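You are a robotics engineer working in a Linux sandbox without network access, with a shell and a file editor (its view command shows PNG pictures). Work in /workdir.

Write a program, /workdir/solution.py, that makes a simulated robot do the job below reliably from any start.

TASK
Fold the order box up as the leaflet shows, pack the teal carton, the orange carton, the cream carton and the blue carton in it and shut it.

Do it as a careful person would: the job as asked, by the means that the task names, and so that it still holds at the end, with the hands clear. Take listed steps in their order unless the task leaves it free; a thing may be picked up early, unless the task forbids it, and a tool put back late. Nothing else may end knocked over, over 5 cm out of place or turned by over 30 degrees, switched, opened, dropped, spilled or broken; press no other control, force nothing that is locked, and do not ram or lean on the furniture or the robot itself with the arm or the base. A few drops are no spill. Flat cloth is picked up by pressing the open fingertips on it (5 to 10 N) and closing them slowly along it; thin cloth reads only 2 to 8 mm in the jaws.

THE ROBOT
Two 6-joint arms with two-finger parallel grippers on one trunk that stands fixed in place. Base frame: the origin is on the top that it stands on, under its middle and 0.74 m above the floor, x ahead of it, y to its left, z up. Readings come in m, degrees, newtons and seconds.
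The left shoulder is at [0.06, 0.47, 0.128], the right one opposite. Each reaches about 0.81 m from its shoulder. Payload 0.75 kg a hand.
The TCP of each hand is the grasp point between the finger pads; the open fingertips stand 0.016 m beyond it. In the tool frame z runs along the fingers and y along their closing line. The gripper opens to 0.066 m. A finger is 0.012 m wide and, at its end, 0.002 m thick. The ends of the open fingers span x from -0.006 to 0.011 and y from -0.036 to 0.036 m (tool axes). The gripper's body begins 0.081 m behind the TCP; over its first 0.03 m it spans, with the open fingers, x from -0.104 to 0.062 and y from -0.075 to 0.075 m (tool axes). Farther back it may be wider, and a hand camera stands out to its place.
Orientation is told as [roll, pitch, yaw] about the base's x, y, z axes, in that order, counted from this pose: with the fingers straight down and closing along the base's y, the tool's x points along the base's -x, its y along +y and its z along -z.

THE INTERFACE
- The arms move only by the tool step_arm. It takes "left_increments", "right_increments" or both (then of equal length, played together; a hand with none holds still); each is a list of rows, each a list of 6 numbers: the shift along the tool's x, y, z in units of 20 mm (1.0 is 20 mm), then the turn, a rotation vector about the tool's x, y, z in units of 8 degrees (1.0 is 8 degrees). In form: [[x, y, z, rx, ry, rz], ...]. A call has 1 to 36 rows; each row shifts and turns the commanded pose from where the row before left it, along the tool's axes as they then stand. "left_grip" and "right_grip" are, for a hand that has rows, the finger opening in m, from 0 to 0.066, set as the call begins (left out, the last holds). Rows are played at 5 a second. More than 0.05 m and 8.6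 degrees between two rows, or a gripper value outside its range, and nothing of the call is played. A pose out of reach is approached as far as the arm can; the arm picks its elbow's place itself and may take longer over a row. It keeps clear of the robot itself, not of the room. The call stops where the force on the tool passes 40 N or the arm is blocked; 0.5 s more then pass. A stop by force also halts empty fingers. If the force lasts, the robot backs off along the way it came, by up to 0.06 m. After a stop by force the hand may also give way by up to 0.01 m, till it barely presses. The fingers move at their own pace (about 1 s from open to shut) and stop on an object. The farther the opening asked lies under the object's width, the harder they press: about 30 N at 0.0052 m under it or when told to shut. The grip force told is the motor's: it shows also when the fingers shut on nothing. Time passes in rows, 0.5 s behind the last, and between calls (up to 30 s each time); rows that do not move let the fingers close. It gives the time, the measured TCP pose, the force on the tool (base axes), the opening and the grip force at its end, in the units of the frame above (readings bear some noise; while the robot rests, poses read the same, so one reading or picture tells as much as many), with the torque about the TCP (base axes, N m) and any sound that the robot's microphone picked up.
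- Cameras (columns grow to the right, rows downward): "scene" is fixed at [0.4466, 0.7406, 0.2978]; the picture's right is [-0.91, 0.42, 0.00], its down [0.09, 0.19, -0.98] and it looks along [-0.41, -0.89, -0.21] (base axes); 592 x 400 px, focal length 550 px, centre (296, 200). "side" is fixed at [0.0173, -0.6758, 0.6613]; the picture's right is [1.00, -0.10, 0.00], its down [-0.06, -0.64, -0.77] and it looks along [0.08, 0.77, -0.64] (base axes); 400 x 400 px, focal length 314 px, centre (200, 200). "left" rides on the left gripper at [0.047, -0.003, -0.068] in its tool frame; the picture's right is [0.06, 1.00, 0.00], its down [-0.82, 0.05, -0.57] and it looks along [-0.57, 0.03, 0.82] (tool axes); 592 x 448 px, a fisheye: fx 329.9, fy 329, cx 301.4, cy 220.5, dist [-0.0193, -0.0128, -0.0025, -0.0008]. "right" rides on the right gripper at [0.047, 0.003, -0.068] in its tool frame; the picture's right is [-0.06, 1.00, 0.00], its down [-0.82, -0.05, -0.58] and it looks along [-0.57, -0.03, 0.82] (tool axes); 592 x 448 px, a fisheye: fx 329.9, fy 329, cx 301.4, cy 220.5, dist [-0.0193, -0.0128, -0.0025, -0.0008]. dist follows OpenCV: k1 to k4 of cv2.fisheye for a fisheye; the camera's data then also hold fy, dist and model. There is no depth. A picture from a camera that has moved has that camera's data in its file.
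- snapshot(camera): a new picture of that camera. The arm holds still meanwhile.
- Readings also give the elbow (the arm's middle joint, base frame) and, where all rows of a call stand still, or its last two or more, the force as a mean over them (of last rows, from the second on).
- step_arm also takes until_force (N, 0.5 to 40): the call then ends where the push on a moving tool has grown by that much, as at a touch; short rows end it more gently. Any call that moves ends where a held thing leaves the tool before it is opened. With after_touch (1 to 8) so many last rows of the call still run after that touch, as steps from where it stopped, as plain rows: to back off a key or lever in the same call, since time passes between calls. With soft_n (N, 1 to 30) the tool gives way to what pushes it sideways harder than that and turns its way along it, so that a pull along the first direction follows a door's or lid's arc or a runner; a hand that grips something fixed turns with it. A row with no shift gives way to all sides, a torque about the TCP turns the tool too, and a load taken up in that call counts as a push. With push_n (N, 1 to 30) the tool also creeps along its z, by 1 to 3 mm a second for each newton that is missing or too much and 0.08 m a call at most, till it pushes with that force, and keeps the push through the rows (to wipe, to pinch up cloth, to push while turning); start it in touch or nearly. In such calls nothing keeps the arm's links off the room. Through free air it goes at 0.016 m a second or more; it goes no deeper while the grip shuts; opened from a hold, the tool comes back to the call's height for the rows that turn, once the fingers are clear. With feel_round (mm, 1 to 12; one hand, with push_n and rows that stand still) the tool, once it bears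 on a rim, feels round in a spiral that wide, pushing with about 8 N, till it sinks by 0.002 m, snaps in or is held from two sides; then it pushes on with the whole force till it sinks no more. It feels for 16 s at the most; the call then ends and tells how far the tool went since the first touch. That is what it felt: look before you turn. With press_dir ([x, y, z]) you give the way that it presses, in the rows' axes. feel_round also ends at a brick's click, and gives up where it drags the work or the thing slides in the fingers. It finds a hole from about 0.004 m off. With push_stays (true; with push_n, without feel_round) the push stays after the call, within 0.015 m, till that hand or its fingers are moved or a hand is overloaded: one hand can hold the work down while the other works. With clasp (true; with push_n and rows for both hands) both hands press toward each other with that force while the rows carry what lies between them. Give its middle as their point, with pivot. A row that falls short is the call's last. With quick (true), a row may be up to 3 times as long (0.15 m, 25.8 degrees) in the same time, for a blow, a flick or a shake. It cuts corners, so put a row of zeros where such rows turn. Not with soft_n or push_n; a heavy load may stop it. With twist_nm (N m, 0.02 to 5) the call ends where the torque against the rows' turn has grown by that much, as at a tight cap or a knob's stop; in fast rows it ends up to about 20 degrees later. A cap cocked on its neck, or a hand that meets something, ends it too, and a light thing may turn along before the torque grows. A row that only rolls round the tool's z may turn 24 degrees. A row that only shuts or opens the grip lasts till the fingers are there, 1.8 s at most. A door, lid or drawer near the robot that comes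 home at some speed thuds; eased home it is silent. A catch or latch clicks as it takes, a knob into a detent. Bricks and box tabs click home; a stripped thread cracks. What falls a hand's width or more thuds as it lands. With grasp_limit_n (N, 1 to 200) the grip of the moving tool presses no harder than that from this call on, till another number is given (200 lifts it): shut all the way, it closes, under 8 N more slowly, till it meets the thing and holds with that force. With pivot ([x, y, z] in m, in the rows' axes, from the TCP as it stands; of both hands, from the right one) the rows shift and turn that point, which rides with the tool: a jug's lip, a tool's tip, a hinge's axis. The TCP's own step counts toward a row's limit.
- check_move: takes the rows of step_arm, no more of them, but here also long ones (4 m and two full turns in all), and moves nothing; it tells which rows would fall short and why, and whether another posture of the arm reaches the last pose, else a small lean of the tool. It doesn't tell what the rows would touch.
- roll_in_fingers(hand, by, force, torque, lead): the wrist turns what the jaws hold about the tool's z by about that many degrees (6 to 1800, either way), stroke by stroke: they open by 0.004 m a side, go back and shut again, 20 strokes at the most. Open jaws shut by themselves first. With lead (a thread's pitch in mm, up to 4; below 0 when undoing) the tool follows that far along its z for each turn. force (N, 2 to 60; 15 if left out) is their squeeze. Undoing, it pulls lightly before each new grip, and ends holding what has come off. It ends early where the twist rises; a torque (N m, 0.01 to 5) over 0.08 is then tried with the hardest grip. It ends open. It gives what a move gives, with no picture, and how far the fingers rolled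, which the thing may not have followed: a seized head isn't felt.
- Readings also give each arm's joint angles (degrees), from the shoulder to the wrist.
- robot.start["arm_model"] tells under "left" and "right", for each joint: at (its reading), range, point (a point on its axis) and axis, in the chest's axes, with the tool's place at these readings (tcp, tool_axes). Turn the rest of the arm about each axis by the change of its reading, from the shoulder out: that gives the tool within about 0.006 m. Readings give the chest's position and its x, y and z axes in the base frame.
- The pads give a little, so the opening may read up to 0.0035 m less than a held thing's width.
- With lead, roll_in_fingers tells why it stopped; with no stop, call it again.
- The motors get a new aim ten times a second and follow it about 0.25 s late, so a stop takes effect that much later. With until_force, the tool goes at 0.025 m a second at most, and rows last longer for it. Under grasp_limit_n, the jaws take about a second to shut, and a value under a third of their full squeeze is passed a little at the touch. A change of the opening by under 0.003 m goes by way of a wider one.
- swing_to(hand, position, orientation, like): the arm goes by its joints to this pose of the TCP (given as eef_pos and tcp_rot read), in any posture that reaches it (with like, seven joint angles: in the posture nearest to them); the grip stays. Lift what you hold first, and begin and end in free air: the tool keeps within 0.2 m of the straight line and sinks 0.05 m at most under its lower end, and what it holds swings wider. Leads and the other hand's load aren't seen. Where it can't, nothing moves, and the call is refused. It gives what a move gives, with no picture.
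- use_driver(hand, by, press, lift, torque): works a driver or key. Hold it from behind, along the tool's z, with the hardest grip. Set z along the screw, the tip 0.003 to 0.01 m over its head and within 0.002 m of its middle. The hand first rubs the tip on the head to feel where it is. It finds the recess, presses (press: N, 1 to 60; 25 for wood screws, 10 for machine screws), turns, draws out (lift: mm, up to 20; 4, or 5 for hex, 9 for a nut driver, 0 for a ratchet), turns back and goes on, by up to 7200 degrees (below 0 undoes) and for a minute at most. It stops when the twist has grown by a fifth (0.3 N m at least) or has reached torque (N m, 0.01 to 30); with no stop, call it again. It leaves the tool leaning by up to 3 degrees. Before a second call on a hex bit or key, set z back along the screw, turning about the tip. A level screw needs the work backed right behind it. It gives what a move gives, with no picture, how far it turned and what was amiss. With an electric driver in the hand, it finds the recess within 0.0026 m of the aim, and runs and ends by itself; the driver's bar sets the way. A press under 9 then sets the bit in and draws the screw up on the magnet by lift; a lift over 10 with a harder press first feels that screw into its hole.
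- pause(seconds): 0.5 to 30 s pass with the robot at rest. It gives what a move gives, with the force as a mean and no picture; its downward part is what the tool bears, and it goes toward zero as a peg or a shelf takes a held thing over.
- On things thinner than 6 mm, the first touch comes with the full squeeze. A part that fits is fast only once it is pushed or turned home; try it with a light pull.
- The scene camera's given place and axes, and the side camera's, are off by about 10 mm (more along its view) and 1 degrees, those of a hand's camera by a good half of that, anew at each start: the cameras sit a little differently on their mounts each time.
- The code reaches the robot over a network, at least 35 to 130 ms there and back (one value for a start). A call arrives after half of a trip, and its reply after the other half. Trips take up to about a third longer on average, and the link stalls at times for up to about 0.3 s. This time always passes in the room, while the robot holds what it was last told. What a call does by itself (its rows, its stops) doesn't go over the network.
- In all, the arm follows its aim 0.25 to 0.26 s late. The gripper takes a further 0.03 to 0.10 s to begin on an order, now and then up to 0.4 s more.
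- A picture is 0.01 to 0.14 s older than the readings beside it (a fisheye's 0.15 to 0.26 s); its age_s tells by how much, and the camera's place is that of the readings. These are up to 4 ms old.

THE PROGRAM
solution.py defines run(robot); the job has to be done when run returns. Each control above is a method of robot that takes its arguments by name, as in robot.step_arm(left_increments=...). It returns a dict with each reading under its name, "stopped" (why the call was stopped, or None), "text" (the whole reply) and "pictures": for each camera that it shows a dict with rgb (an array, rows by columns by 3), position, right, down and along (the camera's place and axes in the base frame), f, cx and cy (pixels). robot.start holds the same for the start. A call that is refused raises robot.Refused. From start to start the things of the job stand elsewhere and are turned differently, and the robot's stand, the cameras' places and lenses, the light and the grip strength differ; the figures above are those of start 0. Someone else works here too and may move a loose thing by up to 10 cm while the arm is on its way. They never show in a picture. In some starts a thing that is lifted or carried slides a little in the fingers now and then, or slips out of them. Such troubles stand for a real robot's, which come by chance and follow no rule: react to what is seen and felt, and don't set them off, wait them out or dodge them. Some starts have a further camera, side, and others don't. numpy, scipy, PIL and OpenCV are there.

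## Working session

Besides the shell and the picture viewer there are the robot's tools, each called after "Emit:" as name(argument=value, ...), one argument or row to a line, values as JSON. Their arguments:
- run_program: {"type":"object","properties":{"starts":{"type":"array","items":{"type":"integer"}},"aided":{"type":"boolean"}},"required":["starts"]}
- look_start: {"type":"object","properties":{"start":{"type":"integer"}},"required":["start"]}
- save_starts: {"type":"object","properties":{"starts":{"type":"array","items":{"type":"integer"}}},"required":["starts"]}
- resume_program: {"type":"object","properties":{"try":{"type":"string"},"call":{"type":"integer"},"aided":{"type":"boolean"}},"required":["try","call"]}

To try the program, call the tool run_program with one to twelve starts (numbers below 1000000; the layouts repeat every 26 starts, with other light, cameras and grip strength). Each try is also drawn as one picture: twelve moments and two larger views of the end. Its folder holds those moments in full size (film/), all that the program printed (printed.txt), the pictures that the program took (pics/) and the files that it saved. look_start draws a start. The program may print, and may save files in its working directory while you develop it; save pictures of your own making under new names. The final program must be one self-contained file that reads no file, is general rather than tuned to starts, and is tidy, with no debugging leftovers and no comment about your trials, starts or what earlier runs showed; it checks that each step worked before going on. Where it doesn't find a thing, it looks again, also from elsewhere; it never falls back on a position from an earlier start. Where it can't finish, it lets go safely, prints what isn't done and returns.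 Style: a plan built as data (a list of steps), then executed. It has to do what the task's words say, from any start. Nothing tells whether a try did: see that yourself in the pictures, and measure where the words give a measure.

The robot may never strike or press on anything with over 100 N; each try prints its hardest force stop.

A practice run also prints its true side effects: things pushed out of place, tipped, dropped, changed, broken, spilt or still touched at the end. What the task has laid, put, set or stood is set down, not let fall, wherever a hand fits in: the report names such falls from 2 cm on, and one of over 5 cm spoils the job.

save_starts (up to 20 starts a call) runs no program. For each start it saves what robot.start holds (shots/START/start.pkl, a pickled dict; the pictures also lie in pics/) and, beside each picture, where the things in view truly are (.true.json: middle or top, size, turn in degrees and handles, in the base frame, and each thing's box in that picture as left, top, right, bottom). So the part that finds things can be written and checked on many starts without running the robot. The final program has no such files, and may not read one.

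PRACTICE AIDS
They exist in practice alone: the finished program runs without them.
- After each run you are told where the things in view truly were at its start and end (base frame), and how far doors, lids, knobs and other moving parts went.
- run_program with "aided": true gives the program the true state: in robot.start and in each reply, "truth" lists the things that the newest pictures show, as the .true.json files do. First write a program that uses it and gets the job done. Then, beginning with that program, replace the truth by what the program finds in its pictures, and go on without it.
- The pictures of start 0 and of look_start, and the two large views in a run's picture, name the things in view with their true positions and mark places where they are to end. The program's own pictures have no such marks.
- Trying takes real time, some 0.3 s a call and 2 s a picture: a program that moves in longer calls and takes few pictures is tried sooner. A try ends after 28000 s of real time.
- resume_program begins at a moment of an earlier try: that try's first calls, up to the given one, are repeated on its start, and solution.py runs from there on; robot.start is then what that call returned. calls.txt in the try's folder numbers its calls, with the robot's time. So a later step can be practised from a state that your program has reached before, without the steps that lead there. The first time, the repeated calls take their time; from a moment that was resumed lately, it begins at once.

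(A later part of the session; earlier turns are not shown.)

```bash
cd /workdir && cat dev/p5_room.py dev/p6_ways.py
```

```text
# ---------------------------------------------------------------- room to move

def shell(low, high, heights, top_low=None, top_high=None):
    """Points on a tapered block of the hand; mm, across the fingertip frame and up from the fingertips."""
    sizes = np.r_[np.subtract(high, low), heights[1] - heights[0]]
    parts = np.stack(np.meshgrid(*(np.linspace(0, 1, int(size / 19) + 2) for size in sizes)), axis=-1).reshape(-1, 3)
    parts = parts[(parts % 1 == 0).any(axis=1)]
    a, b = (foot + np.subtract(top or foot, foot) * parts[:, 2:] for foot, top in ((low, top_low), (high, top_high)))
    return np.c_[a + (b - a) * parts[:, :2], -heights[0] - sizes[2] * parts[:, 2]] / 1000


FINGER = np.vstack([shell((-8, 0.5), (7, 4.5), (7, 65), (-32, 6), (23, 27)), shell((-32, 6), (23, 27), (77, 90), (-22, 8), (15, 27))])
BODY = np.vstack([shell((-30, -75), (16, 75), (90, 117)), shell((-45, -16), (28, 16), (132, 150)),
                  shell((-127, -27), (-45, 27), (110, 157)), shell((15, -11), (60, 11), (80, 110)),
                  [(0.04 * np.cos(a), 0.04 * np.sin(a), -h) for a in np.arange(0, 6.2, 0.63) for h in np.arange(0.165, 0.25, 0.02)]])
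FINGERS = 2 * len(FINGER)
MAST = [((0, 0, 0), (0, 0, 0.08), 0.046), ((0, 0, 0.09), (-0.2, 0, 0.59), 0.022)]
FEET = [(Pose([0.06, 0.4425 * side, 0]), np.array([-0.117, -0.101, -1]), np.array([0.117, 0.101, 0.1])) for side in (1, -1)]
ROOMY, TIGHT = 0.02, 0.004


def hand_points(width):
    """Points on the fingers, then on the hand's body, in the fingertip frame."""
    finger = FINGER + [0, width / 2, 0]
    return np.vstack([finger, finger * [1, -1, 1], BODY])


def arm_points(arm, q, tip, width):
    _, axes, joints = arm.chain(q)
    ring = 0.033 * np.array([turn(axes[3], angle) @ axes[2] for angle in np.arange(0, 6, 0.7)])
    return np.vstack([tip @ hand_points(width), (np.linspace(joints[2], joints[4], 16)[:, None] + ring).reshape(-1, 3)])


def gaps_to_rod(points, a, b, radius):
    along, off = np.subtract(b, a), points - a
    return np.linalg.norm(off - np.clip(off @ along / (along @ along), 0, 1)[..., None] * along, axis=-1) - radius


def gaps_to_block(points, pose, low, high):
    inside = (points - pose.p) @ pose.R
    off = np.maximum(np.maximum(low - inside, inside - high), 0)
    return np.sqrt(np.einsum("...i,...i", off, off))


def gap_between(points, others):
    return min(cKDTree(others).query(points, distance_upper_bound=2 * ROOMY)[0].min(), 2 * ROOMY)


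def panel_blocks(box, angles):
    return {name: (box @ pose, np.r_[PANELS[name][3].min(axis=0), 0], np.r_[PANELS[name][3].max(axis=0), CARD])
            for name, pose in panel_poses(angles).items()}


def box_points(angles):
    """Points round all panels, in the box frame."""
    return np.vstack([pose @ np.linspace([*a, CARD / 2], [*b, CARD / 2], int(np.linalg.norm(b - a) / 0.025) + 1, endpoint=False)
                      for name, pose in panel_poses(angles).items() for a, b in zip(PANELS[name][3], np.roll(PANELS[name][3], -1, 0))])


class Room:
    """The distance from any place to what stands round the box, and the stretch of x in which the table is."""
    CELL, LOW, HIGH = 0.004, np.array([-0.34, -0.62, 0.0]), np.array([0.7, 0.62, 0.32])

    def __init__(self, blocks, table):
        self.blocks, self.table = blocks, table
        grid = np.stack(np.meshgrid(*(np.arange(a, b, self.CELL, dtype=np.float32) for a, b in zip(self.LOW, self.HIGH)), indexing="ij"), -1)
        self.field = np.empty(grid.shape[:3], np.float32)
        for field, points in zip(self.field, grid):
            mast = [np.where(points[..., 2] > 0.014, gaps_to_rod(points, *rod), 1) for rod in MAST]  # flat card slides under it
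            field[:] = np.min(mast + [gaps_to_block(points, *foot) for foot in FEET]
                              + [2 * gaps_to_block(points, *block) for block in blocks], axis=0)

    def gaps(self, points, frame=Pose([0, 0, 0])):
        """Distances at points that are given in a frame."""
        cells = points.reshape(-1, 3) @ np.float32(frame.R.T / self.CELL) + np.float32((frame.p - self.LOW) / self.CELL + 0.5)
        return self.field.take(np.ravel_multi_index(cells.astype(int).T, self.field.shape, mode="clip")).reshape(points.shape[:-1])

    def for_box(self, box, points, borne):
        """Room round the box's points; 0 unless the table bears certain others."""
        x = (box @ borne)[:, 0]
        return self.gaps(points, box).min() if self.table[0] < x.min() and x.max() < self.table[1] else 0.0


class Reach:
    """One way for a hand to do a job: the fingertip poses that mark it (box frame), the opening and a style."""

    def __init__(self, poses, width, cost=0.0, **style):
        self.poses, self.width, self.cost = poses, width, cost
        self.__dict__.update(style)


class Ways:
    """The reaches that keep clear of the box, which passes through states meanwhile. The fingers may touch some panels."""

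    def __init__(self, angles, reaches, states, touched):
        P, R = (np.array([[getattr(pose, part) for pose in reach.poses] for reach in reaches]) for part in "pR")
        points = np.array([hand_points(reach.width) for reach in reaches])[:, None] @ R.swapaxes(2, 3) + P[:, :, None]
        room = np.minimum(ROOMY, points[:, :, FINGERS:, 2].min(axis=(1, 2)))
        for i, state in enumerate(states):
            for name, block in panel_blocks(Pose([0, 0, 0]), {**angles, **state}).items():
                gaps = gaps_to_block(points[:, min(i, P.shape[1] - 1)], *block)
                room = np.minimum(room, 2 * gaps[:, FINGERS:].min(axis=1))
                if name not in touched:
                    room = np.minimum(room, 4 * gaps[:, :FINGERS].min(axis=1))
        keep = room > TIGHT
        self.reaches, self.room, self.P, self.R = [r for r, k in zip(reaches, keep) if k], room[keep], P[keep], R[keep]
        self.points, self.cost = points[keep].astype(np.float32), np.array([reach.cost for reach in self.reaches])

    def rate(self, arm, box, room, wanted=True):
        """The least room of each reach, in m; a degree to a joint's limit counts as a millimetre."""
        least = np.where(wanted, self.room, 0)
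        use = least > TIGHT
        least[use] = np.minimum(least[use], arm.postures(box @ self.P[use], box.R @ self.R[use])[1] / 1000)
        use = least > TIGHT
        least[use] = np.minimum(least[use], room.gaps(self.points[use], box).min(axis=(1, 2), initial=1))
        return least

    def take(self, number, arm, box):
        """A reach as an arm would do it; None if the robot's own guard round its feet would stop it."""
        reach = copy.copy(self.reaches[number])
        reach.arm, tips = arm, [box @ pose for pose in reach.poses]
        reach.q = arm.joints_along(*tips)
        reach.points = np.vstack([arm_points(arm, q, tip, reach.width) for q, tip in zip(reach.q, tips)])
        as_read = np.vstack([arm.chain(q - arm.errors[:6])[0] @ (TIP + hand_points(reach.width)) for q in reach.q])
        return reach if min(gaps_to_block(as_read, *foot).min() for foot in FEET) > 0.002 else None


class Task:
    """The ways of a working hand, and perhaps of a holding one, for the box with certain angles."""

    def __init__(self, angles, work, hold=None, borne=(), hands=HANDS):
        self.work, self.hold, self.hands, self.apart = Ways(angles, *work), hold and Ways(angles, *hold), hands, {}
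        self.swept = np.unique(np.vstack([box_points({**angles, **state}) for state in work[1]]).round(4), axis=0).astype(np.float32)
        self.borne = np.array([(u, v, 0) for u, v in [*borne, *itertools.product((-0.08, 0.08), (-0.055, 0.055))]])

    def room_between(self, number):
        """Room between one working reach and each holding one."""
        if number not in self.apart:
            gaps = cKDTree(self.work.points[number].reshape(-1, 3)).query(self.hold.points[:, :2], distance_upper_bound=0.022)[0]
            self.apart[number] = 1.5 * (gaps.min(axis=(1, 2)) - 0.008)
        return self.apart[number]

    def pairs(self, arms, box, room, fussy, count):
        """Some of the best choices: (merit, room, working arm, its reach's number, holding arm, its reach's number)."""
        found = []
        for arm, other in (arms, arms[::-1]):
            works = self.work.rate(arm, box, room, arm.name in self.hands)
            numbers = [i for i in np.argsort(fussy * self.work.cost - works) if works[i] > TIGHT][:count]
            if numbers and self.hold:
                holds = self.hold.rate(other, box, room, np.any([self.room_between(i) > TIGHT for i in numbers], axis=0))
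            for i in numbers:
                rooms = np.minimum(np.minimum(holds, self.room_between(i)), works[i]) if self.hold else works[i:i + 1]
                merits = np.where(rooms > TIGHT, rooms - fussy * (self.work.cost[i] + (self.hold.cost if self.hold else 0)), -1)
                found += [(merits[j], rooms[j], arm, i, other, j) for j in np.argsort(-merits)[:count] if rooms[j] > TIGHT]
        return sorted(found, key=lambda choice: -choice[0])

    def room_at(self, arms, box, room):
        """How much room the task has with the box at a place."""
        round_box = room.for_box(box, self.swept, self.borne)
        found = round_box > TIGHT and self.pairs(arms, box, room, 0.25, 4)
        return min(found[0][1], round_box) if found else 0.0

    def choose(self, arms, box, room):
        """The working and the holding reach."""
        for _, least, arm, i, other, j in self.pairs(arms, box, room, 1.0, 12):
            work, hold = self.work.take(i, arm, box), self.hold and self.hold.take(j, other, box)
            if work and (not self.hold or hold and gap_between(work.points, hold.points) > 0.01):
                work.room = least
                return work, hold
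        raise Trouble("there is no room for the hands")


# The box has to be moved about for the hands to get at it. Its stations lie on a grid of x, y and yaw; costs are in seconds.
STATIONS = np.arange(-0.06, 0.39, 0.02), np.arange(-0.28, 0.29, 0.02), np.arange(-180.0, 180, 10)
NEIGHBOURS = [(step, 0.5 * np.linalg.norm(step)) for step in itertools.product((-1, 0, 1), repeat=3) if any(step)]
MOVE_COST = 14.0


def station(cell):
    return on_table(*(axis[i] for axis, i in zip(STATIONS, cell)))


def cell_of(box):
    (xs, ys, yaws), (x, y, _) = STATIONS, box.p
    return np.abs(xs[1:-1] - x).argmin() + 1, np.abs(ys[1:-1] - y).argmin() + 1, np.abs(wrap(yaws - box.yaw)).argmin()


def over_stations(measure):
    shape = [len(axis) for axis in STATIONS]
    values = np.zeros(shape)
    values[1:-1, 1:-1] = np.reshape([measure(station((i + 1, j + 1, k))) for i, j, k in np.ndindex(*np.add(shape, [-2, -2, 0]))],
                                    np.add(shape, [-2, -2, 0]))
    return values


def cramp_cost(room):
    return np.where(room > TIGHT, 70 * (1 - np.minimum(room / ROOMY, 1)) ** 2, np.inf)


class Chart:
    """Where to have the box for a task, so that it and all later ones cost the least."""

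    def __init__(self, task, angles, arms, room, later):
        self.task, self.later = task, later
        self.points, self.borne = box_points(angles).astype(np.float32), task.borne[-4:]
        self.there = cramp_cost(over_stations(lambda box: task.room_at(arms, box, room))) + later
        self.toll = np.interp(over_stations(lambda box: room.for_box(box, self.points, self.borne)), [0, 0.005, 0.012, 0.024], [400, 30, 1, 0])
        self.toll[[0, -1]] = self.toll[:, [0, -1]] = np.inf
        self.effort = 1 if angles["left side"] > 50 else 3  # the flat blank is harder to move
        self.moving, before = self.there, None
        while not np.array_equal(self.moving, before):
            before = self.moving
            via = np.min([np.roll(before, step, (0, 1, 2)) + self.effort * price for step, price in NEIGHBOURS], axis=0)
            self.moving = np.minimum(self.there, via + self.toll)
        self.total = np.minimum(self.there, self.moving + self.effort * MOVE_COST)

    def route(self, box):
        """The stations that lead from the box's place to the best one."""
        cells = [cell_of(box)]
        while self.moving[cells[-1]] < self.there[cells[-1]]:
            options = [(tuple(np.add(cells[-1], step) % self.there.shape), price) for step, price in NEIGHBOURS]
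            cells.append(min(options, key=lambda option: self.moving[option[0]] + self.effort * option[1])[0])
        return [station(cell) for cell in cells[1:] or cells]


# ---------------------------------------------------------------- ways to place the hands (box frame)

HOVER = 0.065
LID_MIDDLE = 0.19
FRONT_LENGTH, FLAP_LENGTH = 0.101, 0.0398
EVERYTHING = set(PANELS)


def crease_frame(name):
    """Origin on the table under the middle of a crease of the flat blank; x points across it toward the parent panel."""
    _, point, axis, _ = PANELS[name]
    inward = np.cross(axis, UP)
    return Pose(point * [1, 1, 0] + [0, LID_MIDDLE * ("wing" in name), 0], np.c_[inward, np.cross(UP, inward), UP])


def rear_finger(x, z, lean, spin, width, push=(0, 0), skew=0.0):
    """Hand pose in a crease frame that has the tip of the rear finger at x, z; for a width below 0, of the front finger."""
    R = hand_rot(skew, lean, spin)
    return Pose(np.array([x, 0, z]) + R[:, 1] * np.sign(spin) * width / 2, R, (push[0], 0, push[1]))


def on_arc(angle, radius, behind):
    """x and z of a point behind a panel that stands at an angle."""
    c, s = np.cos(np.radians(angle)), np.sin(np.radians(angle))
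    return -radius * c - behind * s, CARD / 2 + radius * s - behind * c


def arc_force(angle, along, across):
    c, s = np.cos(np.radians(angle)), np.sin(np.radians(angle))
    return along * c + across * s, -along * s + across * c


def astride(name, place, heading, spin, angles):
    """Hand pose with a panel between the fingertips, which lie at a place of the flat sheet and point along a heading on it."""
    z, y = rot_z(heading)[:, 0], UP * np.sign(spin)
    return panel_poses(angles)[name] @ Pose([*place, CARD / 2], np.c_[np.cross(y, z), y, z])


def with_hover(poses, height=HOVER):
    return [poses[0].shifted(UP * height)] + poses


def parking_place(arm):
    return Pose([0.27, arm.shoulder[1] * 0.85, 0.2], hand_rot(0))


def presses(places, states, touched, motions=(), leans=(15, 30, 42)):
    """Shut fingers that press on a flat part at one of these places; with motions, they take it along."""
    turns = [(heading, lean, spin) for heading in range(0, 360, 30) for lean in (0, *leans) for spin in (0, 90, -90, 180)
             if lean or not spin]
    reaches = []
    for number, (u, v) in enumerate(places):
        for heading, lean, spin in turns:
            pose = Pose([u, v, CARD], hand_rot(heading, lean, spin))
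            poses = with_hover([pose]) + [motion @ pose for motion in motions]
            reaches.append(Reach(poses, 0.0, 0.002 * number + (lean / 42) ** 2 * 0.006))
    return reaches, states[:1] + states, touched


def clamps(angles, states, touched, motions=()):
    """Fingers that grip a wall from above: the rolled front wall, or else a side. With motions, they take it along."""
    if angles["top"] + angles["inner"] > 160:
        grips = [("front", (u, -0.095), 90, 0.0035) for u in (0, 0.04, -0.04, 0.07, -0.07)]
    else:
        grips = [(name, (su * 0.123, v), 90 + 90 * su, 0) for v in (0, 0.035, -0.035)
                 for name, su in (("left side", -1), ("right side", 1)) if angles[name] > 50]
    reaches = []
    for number, (name, place, heading, inward) in enumerate(grips):
        for tilt, spin in itertools.product((0, 15, -15, 30, -30, 42, -42), (1, -1)):
            pose = astride(name, place, heading + tilt, spin, angles).shifted([0, inward, 0])
            poses = with_hover([pose], 0.045) + [motion @ pose for motion in motions]
            reaches.append(Reach(poses, 0.03, 0.0005 * number + (tilt / 42) ** 2 * 0.004))
    return reaches, states[:1] + states, touched


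def moving_task(angles, motions):
    """One hand takes the box along by a wall; as long as it has none, both press on it."""
    if angles["left side"] > 50:
        return Task(angles, clamps(angles, [{}], EVERYTHING, motions))
    return Task(angles, *(presses(places, [{}], EVERYTHING, motions, (15, 30))
                          for places in ([(0, -0.03), (0.05, -0.03), (-0.05, -0.03)], [(0, 0.22), (0.05, 0.2), (-0.05, 0.2)])))


def prising(frame, length, spin):
    return [frame @ rear_finger(*on_arc(angle, length, 0), lean, spin, 0.055) for angle, lean in ((0, 8), (30, -12))]


def panel_task(angles, name, top, **_):
    """A finger prises a flat panel up by its edge, gets under it and carries it over."""
    reaches, frame, parent = [], crease_frame(name), PANELS[name][0]
    length = WALL if parent == "floor" else FLAP_LENGTH
    for spin, lean, skew in itertools.product((90, -90), (40, 32), (0, 12, -12, 25, -25, 35, -35)):
        carry = [frame @ rear_finger(*on_arc(angle, radius, 0), lean, spin, 0.055, skew=skew)
                 for angle, radius in ((0, length + 0.012), (top / 2, length - 0.01), (top, length - 0.01))]
        reaches.append(Reach(with_hover(prising(frame, length, spin) + carry), 0.055, abs(skew) / 5000 + (40 - lean) / 4000,
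                             frame=frame, length=length, spin=spin, lean=lean, skew=skew))
    states = [{name: angle} for angle in (0, 0, 30, 10, top / 2, top)]
    places = [(frame @ [x, y, 0])[:2] for x, y in ((0.08, 0), (0.11, 0), (0.06, 0), (0.09, 0.025), (0.09, -0.025))]
    touched = {name, parent} | {child for child in PANELS if PANELS[child][0] == name}
    return Task(angles, (reaches, states, touched), presses(places, states[::5], {parent, "back"}), [frame.p[:2], *places[3:]])


def ear_task(angles, name, top):
    """Fingers astride an ear turn it about its crease."""
    side, (su, sv) = PANELS[name][0], np.sign(PANELS[name][3][0])
    states = [{name: 0}] * 2 + [{name: angle, side: 88} for angle in np.linspace(0, top, 5)[1:]]
    reaches = []
    for spin, tilt in itertools.product((1, -1), (0, 15, -15, 28)):
        grip = dict(name=name, place=(su * 0.129, sv * 0.104), heading=90 + 90 * su + su * sv * tilt, spin=spin)
        poses = with_hover([astride(**grip, angles={**angles, **state}) for state in states[1:]], 0.04)
        reaches.append(Reach(poses, 0.02, abs(tilt) / 4000, grip=grip))
    places = [(-0.05 * su, 0), (0, -0.04 * sv), (0, 0.17)]
    return Task(angles, (reaches, states, {name, side}), presses(places, states[::5], {"floor", "lid"}), places)


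def roll_state(front, bend):
    return {"front": front, "top": bend / 2, "inner": bend / 2}


def inner_wall_fork(spin, front, bend):
    return astride("inner", (0, -0.136), 90, spin, roll_state(front, bend))


def bend_task(angles):
    """Fingers prise the front wall up, take its inner wall between them and bend that over."""
    reaches, frame = [], crease_frame("front")
    for spin, bend in itertools.product((90, -90), (105, 95, 85)):
        poses = prising(frame, FRONT_LENGTH, spin) + [frame @ rear_finger(-FRONT_LENGTH - 0.012, 0, 40, spin, 0.055)]
        poses += [inner_wall_fork(spin, *state) for state in ((50, 0), (40, bend / 2), (30, bend))]
        reaches.append(Reach(with_hover(poses), 0.04, (105 - bend) / 3000,
                             frame=frame, length=FRONT_LENGTH, spin=spin, lean=40, skew=0, bend=bend))
    states = [roll_state(*state) for state in ((0, 0), (0, 0), (30, 0), (8, 0), (50, 0), (40, 50), (30, 100))]
    places = [(0, 0.03), (0.03, 0.03), (-0.03, 0.03), (0.05, 0.02), (-0.05, 0.02)]
    return Task(angles, (reaches, states, {"front", "top", "inner"}), presses(places, states[::6], {"floor"}), [frame.p[:2]])


ROLL = [(30, 45, 20, 0.05), (60, 55, 20, 0.05), (88, 68, 18, 0.05), (90, 95, 10, 0.047), (90, 115, 5, 0.042),
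        (90, 135, 2, 0.035), (90, 155, 0, 0.025), (90, 175, 0, 0.012)]  # front wall, its bend, the hand's lean and opening


def rolling(spin, front, bend, lean, width):
    """Hand pose with the front finger on the back of the inner wall."""
    frame = crease_frame("front")
    x, _, z = frame.inv() @ (panel_poses(roll_state(front, bend))["inner"] @ [0, -0.1625, 0])
    return frame @ rear_finger(x, z, lean, spin, -width)


def roll_task(angles):
    """Fingers push the front wall up, roll the inner wall over the ears and squeeze it home."""
    reaches = [Reach(with_hover([rolling(spin, *ROLL[i]).shifted([0, -0.03 * (i == 0), 0]) for i in (0, 2, 4, 7)], 0.04), 0.05, spin=spin)
               for spin in (90, -90)]
    states = [roll_state(*ROLL[i][:2]) for i in (0, 0, 2, 4, 7)]
    return Task(angles, (reaches, states, {"front", "top", "inner", "floor"}),
                presses([(0, 0.04), (0.035, 0.04), (-0.035, 0.04), (0, 0.1)], states[::2], {"floor", "back"}))


def lid_task(angles):
    """Fingers take the folded flap and raise the lid by it."""
    reaches = []
    for spin, tilt, top in itertools.product((1, -1), (0, 15, -15, 30, -30), (50, 42, 35)):
        grip = dict(name="flap", place=(0, 0.272), heading=tilt - 90, spin=spin)
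        poses = with_hover([astride(**grip, angles={**angles, "back": angle}) for angle in (0, top / 2, top)], 0.045)
        reaches.append(Reach(poses, 0.03, abs(tilt) / 6000 + (50 - top) / 3000, grip=grip, top=top))
    states = [{"back": angle} for angle in (0, 0, 22, 45)]
    return Task(angles, (reaches, states, {"flap", "lid"}), presses([(0, 0), (0.04, 0), (-0.04, 0)], states[::3], {"floor"}))


def packing_task(angles, place, **_):
    """Fingers that close along the box's depth set a carton down in it."""
    reaches = [Reach(with_hover([Pose([*place, 0.012], hand_rot(180, lean, spin))], 0.075), 0.046, lean / 4000, lean=lean, spin=spin)
               for lean in (0, 12, 24) for spin in (0, 180)]
    return Task(angles, (reaches, [{}, {}], EVERYTHING))


def lid_push(back, lid, lean, spin, skew):
    """Hand pose with the shut fingertips on the outside of the lid."""
    return Pose(panel_poses({"back": back, "lid": lid})["lid"] @ [0, 0.232, -0.002], hand_rot(skew - 90, lean, spin))


CLOSING = [(25, 0, 1.0), (55, 0, 1.0), (90, 0, 0.8), (90, 25, 0.6), (90, 45, 0.45), (90, 70, 0.2), (90, 90, 0.1)]  # back, lid, lean


def shut_task(angles):
    """Shut fingers get under the raised lid and push it over."""
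    reaches = []
    for lean, spin, skew in itertools.product((60, 50), (0, 90, -90), (0, 20, -20, 40, -40)):
        poses = [lid_push(back, lid, lean * part, spin, skew) for back, lid, part in CLOSING]
        poses = with_hover([poses[0].shifted([0, 0.045, -0.012])] + poses, 0.04)
        reaches.append(Reach(poses, 0.0, abs(skew) / 8000 + (60 - lean) / 5000, lean=lean, spin=spin, skew=skew))
    states = [{"back": back, "lid": lid} for back, lid, _ in CLOSING[:1] * 2 + CLOSING]
    return Task(angles, (reaches, states, {"lid", "flap"}), clamps(angles, states[2:7:4], EVERYTHING - {"lid", "flap"}))
```

```bash
cd /workdir && cat dev/p4_vision.py dev/devlib.py dev/fake.py dev/st.py dev/survey0.py dev/mont.py dev/layouts.py
```

```text
# ---------------------------------------------------------------- seeing

class View:
    """A picture of a hand camera, with the readings of its arm."""

    def __init__(self, picture, arm):
        self.arm, self.q, self.way, self.width = arm, arm.q.copy(), arm.way.copy(), arm.width
        self.torque = arm.weight_torque(self.q)
        self.rgb = np.asarray(picture["rgb"]).astype(np.float32)
        self.focal, self.centre = np.array([picture["f"], picture["fy"]]), np.array([picture["cx"], picture["cy"]])
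        self.dist = np.asarray(picture["dist"], float)
        self.grey = gaussian_filter(self.rgb.mean(axis=2), 0.6)
        self.white = float(np.percentile(self.rgb.min(axis=2), 92))
        dark = gaussian_filter(self.rgb.max(axis=2), 1.0) < max(45.0, 0.36 * self.white)
        dark = cv2.morphologyEx(dark.astype(np.uint8), cv2.MORPH_OPEN, np.ones((15, 15), np.uint8))
        self.blocked = cv2.dilate(dark, np.ones((11, 11), np.uint8))  # by the fingers or the lens's rim

    def camera(self, errors=None):
        arm = self.arm
        errors = arm.errors if errors is None else errors
        return arm.chain(self.q + arm.deviation(self.torque, self.way, errors))[0] @ arm.mount(errors)

    def pixels(self, points):
        """Pixels of points in the camera's frame."""
        off = np.hypot(points[..., 0], points[..., 1]) + 1e-12
        angle = np.arctan2(off, points[..., 2])
        square, k = np.minimum(angle, 1.2) ** 2, self.dist
        radius = angle * (1 + square * (k[0] + square * (k[1] + square * (k[2] + square * k[3]))))
        return self.centre + self.focal * points[..., :2] * (radius / off)[..., None]

    def rays(self, pixels):
        lens = np.array([[self.focal[0], 0, self.centre[0]], [0, self.focal[1], self.centre[1]], [0, 0, 1]])
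        flat = cv2.fisheye.undistortPoints(np.asarray(pixels, float).reshape(-1, 1, 2), lens, self.dist).reshape(-1, 2)
        return np.c_[flat, np.ones(len(flat))]

    @staticmethod
    def sample(image, pixels, outside=np.nan, order=1):
        return map_coordinates(image, [pixels[..., 1], pixels[..., 0]], order=order, cval=outside)

    def from_above(self, grid):
        """Colours seen at the places of a grid in the base frame, and where there is a free view."""
        pixels = self.pixels(self.camera().inv() @ grid).astype(np.float32)
        colours = cv2.remap(self.rgb, pixels[..., 0], pixels[..., 1], cv2.INTER_LINEAR)
        return colours, self.sample(self.blocked, pixels, outside=1, order=0) == 0


def finger_corners(view, side):
    """The two corners of one open fingertip (side -1: at the picture's left), in pixels."""
    light = gaussian_filter(view.rgb.max(axis=2), 0.7)
    roll = rot_z(3.4 if view.arm.name == "left" else -3.4)[:2, :2]
    shape = np.array([[60 * side, 26], [0, 0], [-4 * side, 29], [20 * side, 88]]) @ roll.T

    def along_edges(shape):
        rows = []
        for i in range(3):
            length = np.linalg.norm(shape[i + 1] - shape[i])
            way = (shape[i + 1] - shape[i]) / length
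            rows += [(*(shape[i] + way * t), -side * way[1], side * way[0], i) for t in np.arange(5, length - 4, 2.0)]
        rows = np.array(rows)
        return rows[:, :2], rows[:, 2:4], rows[:, 4]

    points, normals, _ = along_edges(shape)
    shifts = np.stack(np.meshgrid(np.arange(-60, 61, 2) + 301 + side * 118, np.arange(96, 230, 2)), -1).reshape(-1, 1, 2)
    outer, inner = (np.log(view.sample(light, shifts + points + k * normals, 0) + 15) for k in (3, -3))
    score = np.minimum(outer - inner, 0.6).mean(axis=1)
    if score.max() < 0.45:
        return None
    shape = shape + shifts[score.argmax(), 0]
    reach = np.arange(-6, 6.1, 0.25)
    for _ in range(2):
        points, normals, edge = along_edges(shape)
        profile = view.sample(light, points[:, None] + normals[:, None] * reach[:, None], 0)
        found = points + normals * reach[2:-2][(profile[:, 4:] - profile[:, :-4]).argmax(axis=1)][:, None]
        lines = [cv2.fitLine(found[edge == i].astype(np.float32), cv2.DIST_HUBER, 0.3, 0.01, 0.01).ravel() for i in range(3)]
        for i, (a, b) in enumerate(zip(lines, lines[1:]), 1):
            shape[i] = a[2:] + a[:2] * np.linalg.lstsq(np.array([a[:2], -b[:2]]).T, b[2:] - a[2:], rcond=None)[0][0]
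        for i, line in ((0, lines[0]), (3, lines[2])):
            shape[i] = line[2:] + line[:2] * ((shape[i] - line[2:]) @ line[:2])
    return shape[1:3]


def fingertips_in_camera(view):
    """The middle of the open fingertips in the camera's frame, or None."""
    corners = [finger_corners(view, side) for side in (-1, 1)]
    if corners[0] is None or corners[1] is None:
        return None
    across, middles = view.arm.nominal_mount.R[1] * view.width, []
    for a, b in zip(view.rays(corners[0]), view.rays(corners[1])):
        depth = np.linalg.lstsq(np.array([-a, b]).T, across, rcond=None)[0]
        middles.append((a * depth[0] + b * depth[1]) / 2)
    return np.mean(middles, axis=0) if abs(np.linalg.norm(middles[0] - middles[1]) - 0.0104) < 0.001 else None


def find_blank(views):
    """Rough pose of the flat blank: where its outline best covers what is white on the table."""
    cell = 0.004
    xs, ys = np.arange(-0.45, 0.75, cell), np.arange(-0.6, 0.6, cell)
    grid = np.stack([*np.meshgrid(xs, ys), np.full((len(ys), len(xs)), CARD)], -1)
    votes = np.zeros(grid.shape[:2], np.float32)
    for view in views:
        colours, free = view.from_above(grid)
        least = colours.min(axis=2)
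        near = np.linalg.norm(grid - view.camera().p, axis=2) < 0.7
        white = np.percentile(least[free & near], 93)
        votes += (free & near) * np.where((least > 0.68 * white) & (least > 0.75 * colours.max(axis=2)), 1, -1)
    votes, best, half = np.clip(votes, -1, 1).astype(np.float32), (-np.inf, None), 82
    for yaw in np.arange(-180, 180, 3.0):
        mask = np.zeros((2 * half + 1,) * 2, np.uint8)
        for *_, outline in PANELS.values():
            cv2.fillPoly(mask, [np.round((outline @ rot_z(yaw)[:2, :2].T / cell + half) * 8).astype(np.int32)], 1, shift=3)
        template = 2.0 * mask - cv2.dilate(mask, np.ones((13, 13), np.uint8))
        score = cv2.matchTemplate(votes, template.astype(np.float32), cv2.TM_CCORR) / np.abs(template).sum()
        row, column = np.unravel_index(score.argmax(), score.shape)
        if score.max() > best[0]:
            best = (score.max(), on_table(xs[column + half], ys[row + half], yaw))
    return best[1] if best[0] > 0.4 else None


def fit_flat(view, box, searches=(24, 14, 8, 4, 3)):
    """Pose of the camera in the frame of the flat blank and its information matrix; None if the edges do not fit."""
    points = np.c_[EDGE_PLACE, np.full(len(EDGE_PLACE), CARD)]
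    outward = np.c_[EDGE_NORMAL, np.zeros(len(points))]
    along = np.cross(UP, outward)
    camera = box.inv() @ view.camera()
    for search in searches:
        seen = camera.inv()
        pixels = view.pixels(seen @ points)
        normal = (view.pixels(seen @ (points + along * 1e-4)) - pixels)[:, ::-1] * [1, -1]
        normal *= np.sign(((view.pixels(seen @ (points + outward * 1e-4)) - pixels) * normal).sum(axis=1))[:, None]
        normal /= np.linalg.norm(normal, axis=1)[:, None] + 1e-12
        reach = np.arange(-search - 1, search + 1.1, 0.25)
        profile = view.sample(view.grey, pixels[:, None] + normal[:, None] * reach[:, None])
        drop = np.nan_to_num(profile[:, :-8] - profile[:, 8:])
        best = drop.argmax(axis=1)
        found = pixels + normal * reach[4:-4][best][:, None]
        free = view.sample(view.blocked, pixels, outside=1, order=0) == 0
        use = free & (view.sample(view.blocked, found, outside=1, order=0) == 0) & (drop.max(axis=1) > 0.08 * view.white)
        use &= (best > 0) & (best < drop.shape[1] - 1)
        if use.sum() < 60:
            return None

        def nudged(x):
            return Pose(camera.p + x[:3], exp_rot(x[3:]) @ camera.R)

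        def misses(x):
            return np.r_[((view.pixels(nudged(x).inv() @ points[use]) - found[use]) * normal[use]).sum(axis=1),
                         x * search * [20, 20, 20, 5, 5, 5]]

        fit = least_squares(misses, np.zeros(6), loss="cauchy", f_scale=search * 0.15, x_scale=0.01, max_nfev=15)
        camera = nudged(fit.x)
    view.share = (np.abs(fit.fun[:-6]) < 0.8).sum() / free.sum()
    return (camera, fit.jac.T @ fit.jac) if view.share > 0.55 else None


def calibrate(arms, sightings, tips, boxes):
    """Fits the arms' errors and the poses of the blank to sightings: (view, number of the pose, camera, information)."""
    count = len(ERROR_SPREAD)
    floor = np.diag(np.r_[[0.0005] * 3, np.radians([0.12] * 3)] ** 2)
    weights = [np.linalg.cholesky(np.linalg.inv(0.5 * np.linalg.inv(info) + floor)).T for *_, info in sightings]

    def unpack(x):
        errors = {arm: x[i * count:(i + 1) * count] * ERROR_SPREAD for i, arm in enumerate(arms)}
        moves = x[len(arms) * count:].reshape(-1, 3)
        return errors, [on_table(*(np.r_[box.p[:2], box.yaw] + move * [0.01, 0.01, 2])) for box, move in zip(boxes, moves)]

    def misses(x):
        errors, poses = unpack(x)
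        rows = [x[:len(arms) * count]]
        for (view, number, camera, _), weight in zip(sightings, weights):
            model = poses[number].inv() @ view.camera(errors[view.arm])
            rows.append(weight @ np.r_[model.p - camera.p, log_rot(model.R @ camera.R.T)])
        rows += [(arm.mount(errors[arm]) @ tips[arm] - TIP - [0, 0, 0.0003]) / 0.0004 for arm in arms if arm in tips]
        return np.concatenate(rows)

    first = np.r_[np.concatenate([arm.errors / ERROR_SPREAD for arm in arms]), np.zeros(3 * len(boxes))]
    fit = least_squares(misses, first, loss="soft_l1", f_scale=2.0, max_nfev=8, diff_step=None)
    errors, poses = unpack(fit.x)
    for arm in arms:
        arm.errors = errors[arm]
        arm.goal = arm.true_tool(arm.q_goal, arm.way) @ Pose(TIP)
    return poses, fit.fun[len(arms) * count:][:6 * len(sightings)].reshape(-1, 6)

import glob,pickle,time,sys,os
for _f in sorted(glob.glob('/workdir/dev/p[0-9]*_*.py')): exec(compile(open(_f).read(),_f,'exec'))
np.set_printoptions(precision=2,suppress=True,linewidth=200)
class Spy:
    """wraps robot: counts calls, keeps truth"""
    def __init__(s,robot,n=0):
        s.robot=robot;s.start=robot.start;s.Refused=robot.Refused;s.n=n;s.truth={};s.take(robot.start);s.last=robot.start
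    def take(s,r):
        s.fresh=set()
        for t in r.get('truth') or []: n=t['name'].replace('order box ','');s.truth[n]=t;s.fresh.add(n)
    def __getattr__(s,name):
        def f(**k):
            r=getattr(s.robot,name)(**k);s.n+=1
            if name!='check_move': s.take(r)
            if name not in('snapshot','check_move'): s.last=r
            x=[l for l in r['text'].split('\n') if not l.startswith(('left_','right_','t:','chest','left joints','right joints','stops so far','taken'))]
            if x and name!='check_move': print('  !!',s.n,x)
            return r
        return f
    def box(s):
        t=s.truth['order box'];return on_table(t['centre'][0],t['centre'][1],t['yaw'])
    def ang(s):
        t=s.truth.get('order box')
        if not t: return ''
        return f"box {t['centre']} {t['yaw']} t{t['tilt']} "+' '.join(''.join(w[0] for w in n.split())+f"={t['now']:.0f}"+('' if n in s.fresh else '?') for n,t in s.truth.items() if abs(t.get('now',0))>.7)
def report(rig,tag,box=None,arms=None):
    o=[]
    for a in arms or rig.arms.values():
        B=(box or Pose([0,0,0])).inv()
        o.append(f"{a.name[0]} at{np.round((B@a.tip.p)*1e3).astype(int)} e{np.round(B.R@(a.tip.p-a.goal.p)*1e3,1)} F{np.round(B.R@a.force).astype(int)} w{a.width*1e3:.1f} g{a.squeeze:.1f}")
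    print(rig.robot.n,tag,' | '.join(o),rig.robot.ang())
def dump(rig,extra=None):
    pickle.dump(({n:a.__dict__ for n,a in rig.arms.items()},extra,rig.robot.truth),open(f'state{rig.robot.n}.pkl','wb'));print('STATE',rig.robot.n)
def load(robot,run,n):
    d,extra,truth=pickle.load(open(glob.glob(f'/workdir/runs/{run}*/state{n}.pkl')[0],'rb'))
    rig=Rig.__new__(Rig);rig.robot=Spy(robot,n);rig.robot.truth={**truth,**rig.robot.truth};rig.arms={}
    for k,v in d.items(): a=Arm.__new__(Arm);a.__dict__.update(v);rig.arms[k]=a
    return rig,extra

def room_for(layout,tray=None,leaf=None):
    if layout=='B': t=Pose([.12,-.23,0],rot_z(-90));leaf=Pose([leaf or .46,0,0],rot_y(30));table=(-.07,1)
    else: t=Pose([.135,.195,0],rot_z(90));leaf=Pose([leaf or -.19,0,0],rot_z(180)@rot_y(30));table=(-1,.30)
    if tray: t=on_table(*tray['centre'][:2],tray['yaw'])
    return Room([(t,np.array([-.087,-.102,0]),np.array([.087,.102,.024])),(leaf,np.array([0,-.4,0]),np.array([.2,.4,.33]))],table)
class Dev(Job):
    pics=True
    def look(s,arm=None):
        R=s.rig.robot
        for a in [arm] if arm else s.arms:
            if s.pics:
                pic=s.rig.picture(a.name)
                pickle.dump((pic,dict(a.__dict__),s.box,dict(s.angles),R.truth,R.fresh,s.off),open(f'view{R.n}.pkl','wb'))
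        s.box=s.off@R.box()
        for n,t in R.truth.items():
            k={'front wall':'front','wall top':'top','inner wall':'inner','back wall':'back','lid flap':'flap'}.get(n,n.replace('lid ',''))
            if k in PANELS and 'now' in t and n in R.fresh: s.angles[k]=t['now']
    def choose(s,task):
        def d(x): p=x.poses[1];return f'{x.arm.name[0]} c{x.cost*1e3:.0f} {np.round(p.p*1e3).astype(int)} z{np.round(p.R[:,2],1)} x{np.round(p.R[:,0],1)} q5 {np.degrees(np.abs(x.q[:,4]).min()):.0f}'
        r=Job.choose(s,task)
        print(f'   use room {r[0].room*1e3:.0f}',' || '.join(d(x) for x in r if x),r[1] and f'gap {gap_between(r[0].points,r[1].points)*1e3:.0f}')
        return r
    def go(s,plan,charts):
        for step,chart in zip(plan,charts):
            try:
                s.bring(chart);getattr(s,step.action)(*s.choose(chart.task),**step.settings);s.after(step);s.say(step.words);s.save()
            except Trouble as e:
                s.say(f'FAILED {step.words} {e}');s.save();raise
    def after(s,step): pass
    def save(s): dump(s.rig,{k:v for k,v in s.__dict__.items() if k not in('rig','arms','room')})
    def say(s,tag): print('##',s.rig.robot.n,tag,s.rig.robot.ang())
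def resume(robot,run,n,cls=None):
    rig,extra=load(robot,run,n);j=(cls or Dev).__new__(cls or Dev);j.rig=rig;j.arms=list(rig.arms.values())
    for a in j.arms: a.shoulder=a.chain(np.zeros(6))[2][1]
    j.holder=None
    if isinstance(extra,dict): j.__dict__.update(extra)
    else: j.box=extra;j.off=extra@rig.robot.box().inv();j.angles=dict.fromkeys(PANELS,0.)
    return j
def cached_charts(j,key,plan):
    import hashlib
    h=hashlib.md5(''.join(open(f).read() for f in sorted(glob.glob('/workdir/dev/p[56]_*.py'))).encode()+repr([(s.task.__name__,s.settings.get('top'),s.settings.get('place'),s.result) for s in plan]).encode()).hexdigest()[:8]
    f=f'/workdir/tmp/charts_{key}_{h}.pkl'
    if os.path.exists(f): return pickle.load(open(f,'rb'))
    c=make_charts(plan,dict.fromkeys(PANELS,0.),j.arms,j.room)
    try: pickle.dump(c,open(f,'wb'))
    except OSError: pass
    return c
import sys; sys.path.insert(0,'/workdir/dev')
import devlib; from devlib import *
devlib.report=lambda *a,**k:None
class FakeRobot:
    class Refused(Exception): pass
    def __init__(s,n): s.start=pickle.load(open(f'/workdir/shots/{n}/start.pkl','rb'));s.n=0;s.t=0;s.truth={}
    def pause(s,seconds): s.t+=seconds+.5
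    def ang(s): return ''
class FakeRig(Rig):
    def take(s,r): pass
    def settle(s,a,q): a.q=q.copy()
    def play(s,plans,grip,options):
        n=len(next(iter(plans.values())));s.robot.t+=n*.2+.6;s.robot.n+=1;j=s.job
        for a in grip: a.width=max(grip[a],0)
        worst={}
        for i in range(n):
            for a,p in plans.items():
                aim=a.chain(p[i][3])[0];d,t=a.command.gap(aim)
                if d>.05 or t>8.6: print('  ?? row too long',d,t)
                if np.abs(p[i][1]-a.q_goal).max()>.35: print('  ?? joint jump',np.degrees(p[i][1]-a.q_goal))
                a.goal,a.q_goal,a.way,a.q_command=p[i];a.q=a.q_goal;a.command=aim;a.squeeze=8
            if i%2 and i<n-1: continue
            P=[j.points_of(a) for a in j.arms]
            g={'hands':gap_between(*P),'room':min(j.room.gaps(p).min() for p in P)}
            for k,v in g.items(): worst[k]=min(worst.get(k,1),v)
        bad={k:round(v*1e3) for k,v in worst.items() if v<.007}
        if bad: print('  ?? gaps',s.robot.n,bad)
    def swing(s,a,tip,q):
        q=a.joints_for(tip,q,a.way);s.robot.t+=1.2+np.abs(q-a.q).max()*.6;s.robot.n+=1
        a.goal,a.q_goal,a.q=tip,q,q;a.command=a.chain(q)[0]
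class Dry(Dev):
    def __init__(s,n,layout=None):
        r=FakeRobot(n);s.rig=FakeRig(r);s.rig.job=s;s.arms=list(s.rig.arms.values());s.angles=dict.fromkeys(PANELS,0.);s.holder=None
        from layouts import truth
        b=truth(n)['order box'];s.box=on_table(*b['centre'][:2],b['yaw']);s.room=room_for('A' if b['yaw']>0 else 'B',truth(n).get('picking tray'))
        for a in s.arms: t=parking_place(a);s.rig.swing(a,t,a.joints_along(t)[0])
    def look(s,arm=None): pass
    def save(s): pass
    def after(s,step): s.angles.update(step.result)
    def prise_up(s,name,work,hold,**k):
        s.hold_down(hold,20);s.go_over(work);devlib.print=lambda *a:None;s.prise(work,**k);del devlib.print;s.angles[name]=10
    def say(s,tag): print('##',s.rig.robot.n,tag,f't={s.rig.robot.t:.0f} cpu={time.process_time():.0f}')

def itinerary(j,plan,charts):
    box=j.box;o=[]
    for st,c in zip(plan,charts):
        cell=cell_of(box)
        if c.there[cell]>c.total[cell]:
            r=c.route(box);box=r[-1];o.append(f'\n   ->({box.p[0]*100:.0f},{box.p[1]*100:.0f},{box.yaw:.0f})n{len(r)} toll{max(c.toll[cell_of(b)] for b in r):.0f}/{c.toll[cell]:.0f}')
        o.append(''.join(w[0] for w in st.words.replace('the ','').split())+f':{c.task.room_at(j.arms,box,j.room)*1e3:.0f}')
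    print(f'total {charts[0].total[cell_of(j.box)]:.0f}',*o)
if __name__=='__main__':
    j=Dry(int(sys.argv[1]));plan=make_plan();charts=make_charts(plan,dict(j.angles),j.arms,j.room);print(sys.argv[1],'charts',time.process_time())
    itinerary(j,plan,charts)
    if len(sys.argv)>2: j.go(plan,charts)
import sys; sys.path.insert(0,'/workdir/dev')
from devlib import *
class R: start={};Refused=Exception
j=resume(R,sys.argv[1],int(sys.argv[2]))
print(j.box.p,j.box.yaw,{k:v for k,v in j.angles.items() if v})
for a in j.arms:
    t=j.box.inv()@a.tip;P=j.points_of(a);_,ax,pt=a.chain(a.q);J=np.vstack([np.cross(ax,a.tip.p-pt).T,ax.T])
    print(a.name,np.degrees(a.q).round(),'tip',t.p*1e3,'z',t.R[:,2],'F',a.force,'w',a.width,'g',a.squeeze,'low',P[:,2].min()*1e3,'robot',gap_to_robot(P)*1e3,'Famp',np.abs(np.linalg.inv(J.T)[:3]).sum(0).round(1))
print('between',gap_between(*[j.points_of(a) for a in j.arms])*1e3)
def survey(rig):
    L,R=rig.arms['left'],rig.arms['right'];arms=[L,R]
    t=time.process_time()
    for a in arms: rig.sync(a)
    rig.move({L:[Pose([.2,.25,.22],hand_rot(-90))],R:[Pose([.2,-.25,.22],hand_rot(90))]},pace=.03)
    views=[View(rig.picture(a.name),a) for a in arms]
    for a in arms:a.learn_trailing()
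    box=find_blank(views);print('blank',box.p*1e3,box.yaw,rig.robot.ang(),time.process_time()-t)
    S=[];tips={a:[] for a in arms}
    def add(v):
        f=fit_flat(v,box);tp=fingertips_in_camera(v)
        if tp is not None: tips[v.arm].append(tp)
        if f: S.append((v,0,*f))
        else: print('no fit',getattr(v,'share',0))
    for v in views: add(v)
    cal=lambda:calibrate(arms,S,{a:np.median(tips[a],0) for a in arms if tips[a]},[box])
    (box,),res=cal()
    for (u,v,z,hd,ln,sp) in [(.15,.05,.1,0,0,0),(.17,.03,.06,0,30,0),(.16,.04,.1,0,30,70),(.15,0,.1,0,0,-50),(.16,.08,.1,0,30,-70),(.15,.1,.12,0,-10,40)]:
        P={}
        for a in arms:
            s=np.sign((box.inv()@a.points[0])[0]);P[a]=[box@Pose([s*u,v,z],hand_rot(90+90*s+hd*s,ln,sp*s))]
        rig.move(P,pace=.03);report(rig,'cal',box)
        for a in arms: a.learn_trailing();add(View(rig.picture(a.name),a))
    (box,),res=cal()
    print('blank',box.p*1e3,box.yaw,np.abs(res).max(1),np.array([s[0].share for s in S]),time.process_time()-t)
    for a in arms: print(np.degrees(a.errors[:6]),a.errors[6:9]*1e3,np.degrees(a.errors[9:]),'\n fr',np.degrees(a.friction),np.degrees(a.bias),np.std(tips[a],0)*1e3)
    return box
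import sys,glob,cv2,numpy as np
# mont.py run cols sel...   sel: python slice over non-start pictures
run=glob.glob(f'/workdir/runs/{sys.argv[1]}*')[0];cols=int(sys.argv[2]);f=[x for x in sorted(glob.glob(run+'/pics/*.png'),key=lambda x:int(x.split('/')[-1].split('_')[0])) if '/000_' not in x]
sel=sys.argv[3] if len(sys.argv)>3 else ':'
f=[f[int(i)] for i in sel.split(',')] if ':' not in sel else eval(f'f[{sel}]')
sc=float(sys.argv[4]) if len(sys.argv)>4 else 1
g=[]
for x in f:
    im=cv2.imread(x)
    if 'left' in x.split('/')[-1] or 'right' in x.split('/')[-1]: im=im[::-1,::-1]
    c=np.zeros((448,592,3),np.uint8);c[:im.shape[0],:im.shape[1]]=im;c=cv2.resize(c,None,fx=sc,fy=sc,interpolation=cv2.INTER_AREA if sc<1 else cv2.INTER_CUBIC);cv2.putText(c,x.split('/')[-1][:-4],(5,15),0,.5,(0,255,255));g.append(c)
while len(g)%cols: g.append(g[0]*0)
cv2.imwrite('/workdir/tmp/a.png',np.vstack([np.hstack(g[i:i+cols]) for i in range(0,len(g),cols)]));print(len(f))
import sys,json,glob; sys.path.insert(0,'/workdir/dev')
from devlib import *
def truth(n):
    T={}
    for f in glob.glob(f'/workdir/shots/{n}/pics/*.true.json'):
        d=json.load(open(f))
        for t in (d if isinstance(d,list) else d.get('things',d)): T[t['name']]=t
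    if 'picking tray' not in T:
        C=[T[c+' carton'] for c in('teal','orange','cream','blue')];T['picking tray']=dict(centre=np.mean([c['centre'] for c in C],0).tolist(),yaw=C[0]['yaw']-3,size=[.17,.2,.012])
    return T
if __name__=='__main__':
    tiles=[]
    for n in range(26):
        T=truth(n);im=np.full((300,260,3),255,np.uint8)
        px=lambda p:np.round(np.c_[130-np.asarray(p)[:,1]*260,200-np.asarray(p)[:,0]*260]).astype(np.int32)
        b=T['order box'];B=on_table(*b['centre'][:2],b['yaw'])
        for *_,o in PANELS.values(): cv2.polylines(im,[px(B@np.c_[o,o[:,0]*0])],True,(0,0,0))
        s=f"{n} box {b['centre'][:2]} {b['yaw']}"
        for k,t in T.items():
            if k.startswith('order box'): continue
            if 'size' in t and 'centre' in t:
                P=on_table(*t['centre'][:2],t.get('yaw',0));c=np.array([[-1,-1,0],[1,-1,0],[1,1,0],[-1,1,0]])*np.array(t['size'])/2
                cv2.polylines(im,[px(P@c)],True,(200,0,0))
                if 'carton' not in k: s+=f" | {k} {t['centre'][:2]} {t.get('yaw')}"
        for c,r in(((0,0),.046),((.06,.47),.12),((.06,-.47),.12)): cv2.circle(im,tuple(int(v) for v in px([c])[0]),int(r*260),(0,0,255))
        cv2.putText(im,str(n),(5,15),0,.5,(0,0,0));cv2.rectangle(im,(0,0),(259,299),(200,200,200));tiles.append(im);print(s)
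    tiles+=[tiles[0]*0]*2
    cv2.imwrite('/workdir/tmp/a.png',np.vstack([np.hstack(tiles[i:i+7]) for i in range(0,28,7)]))
```

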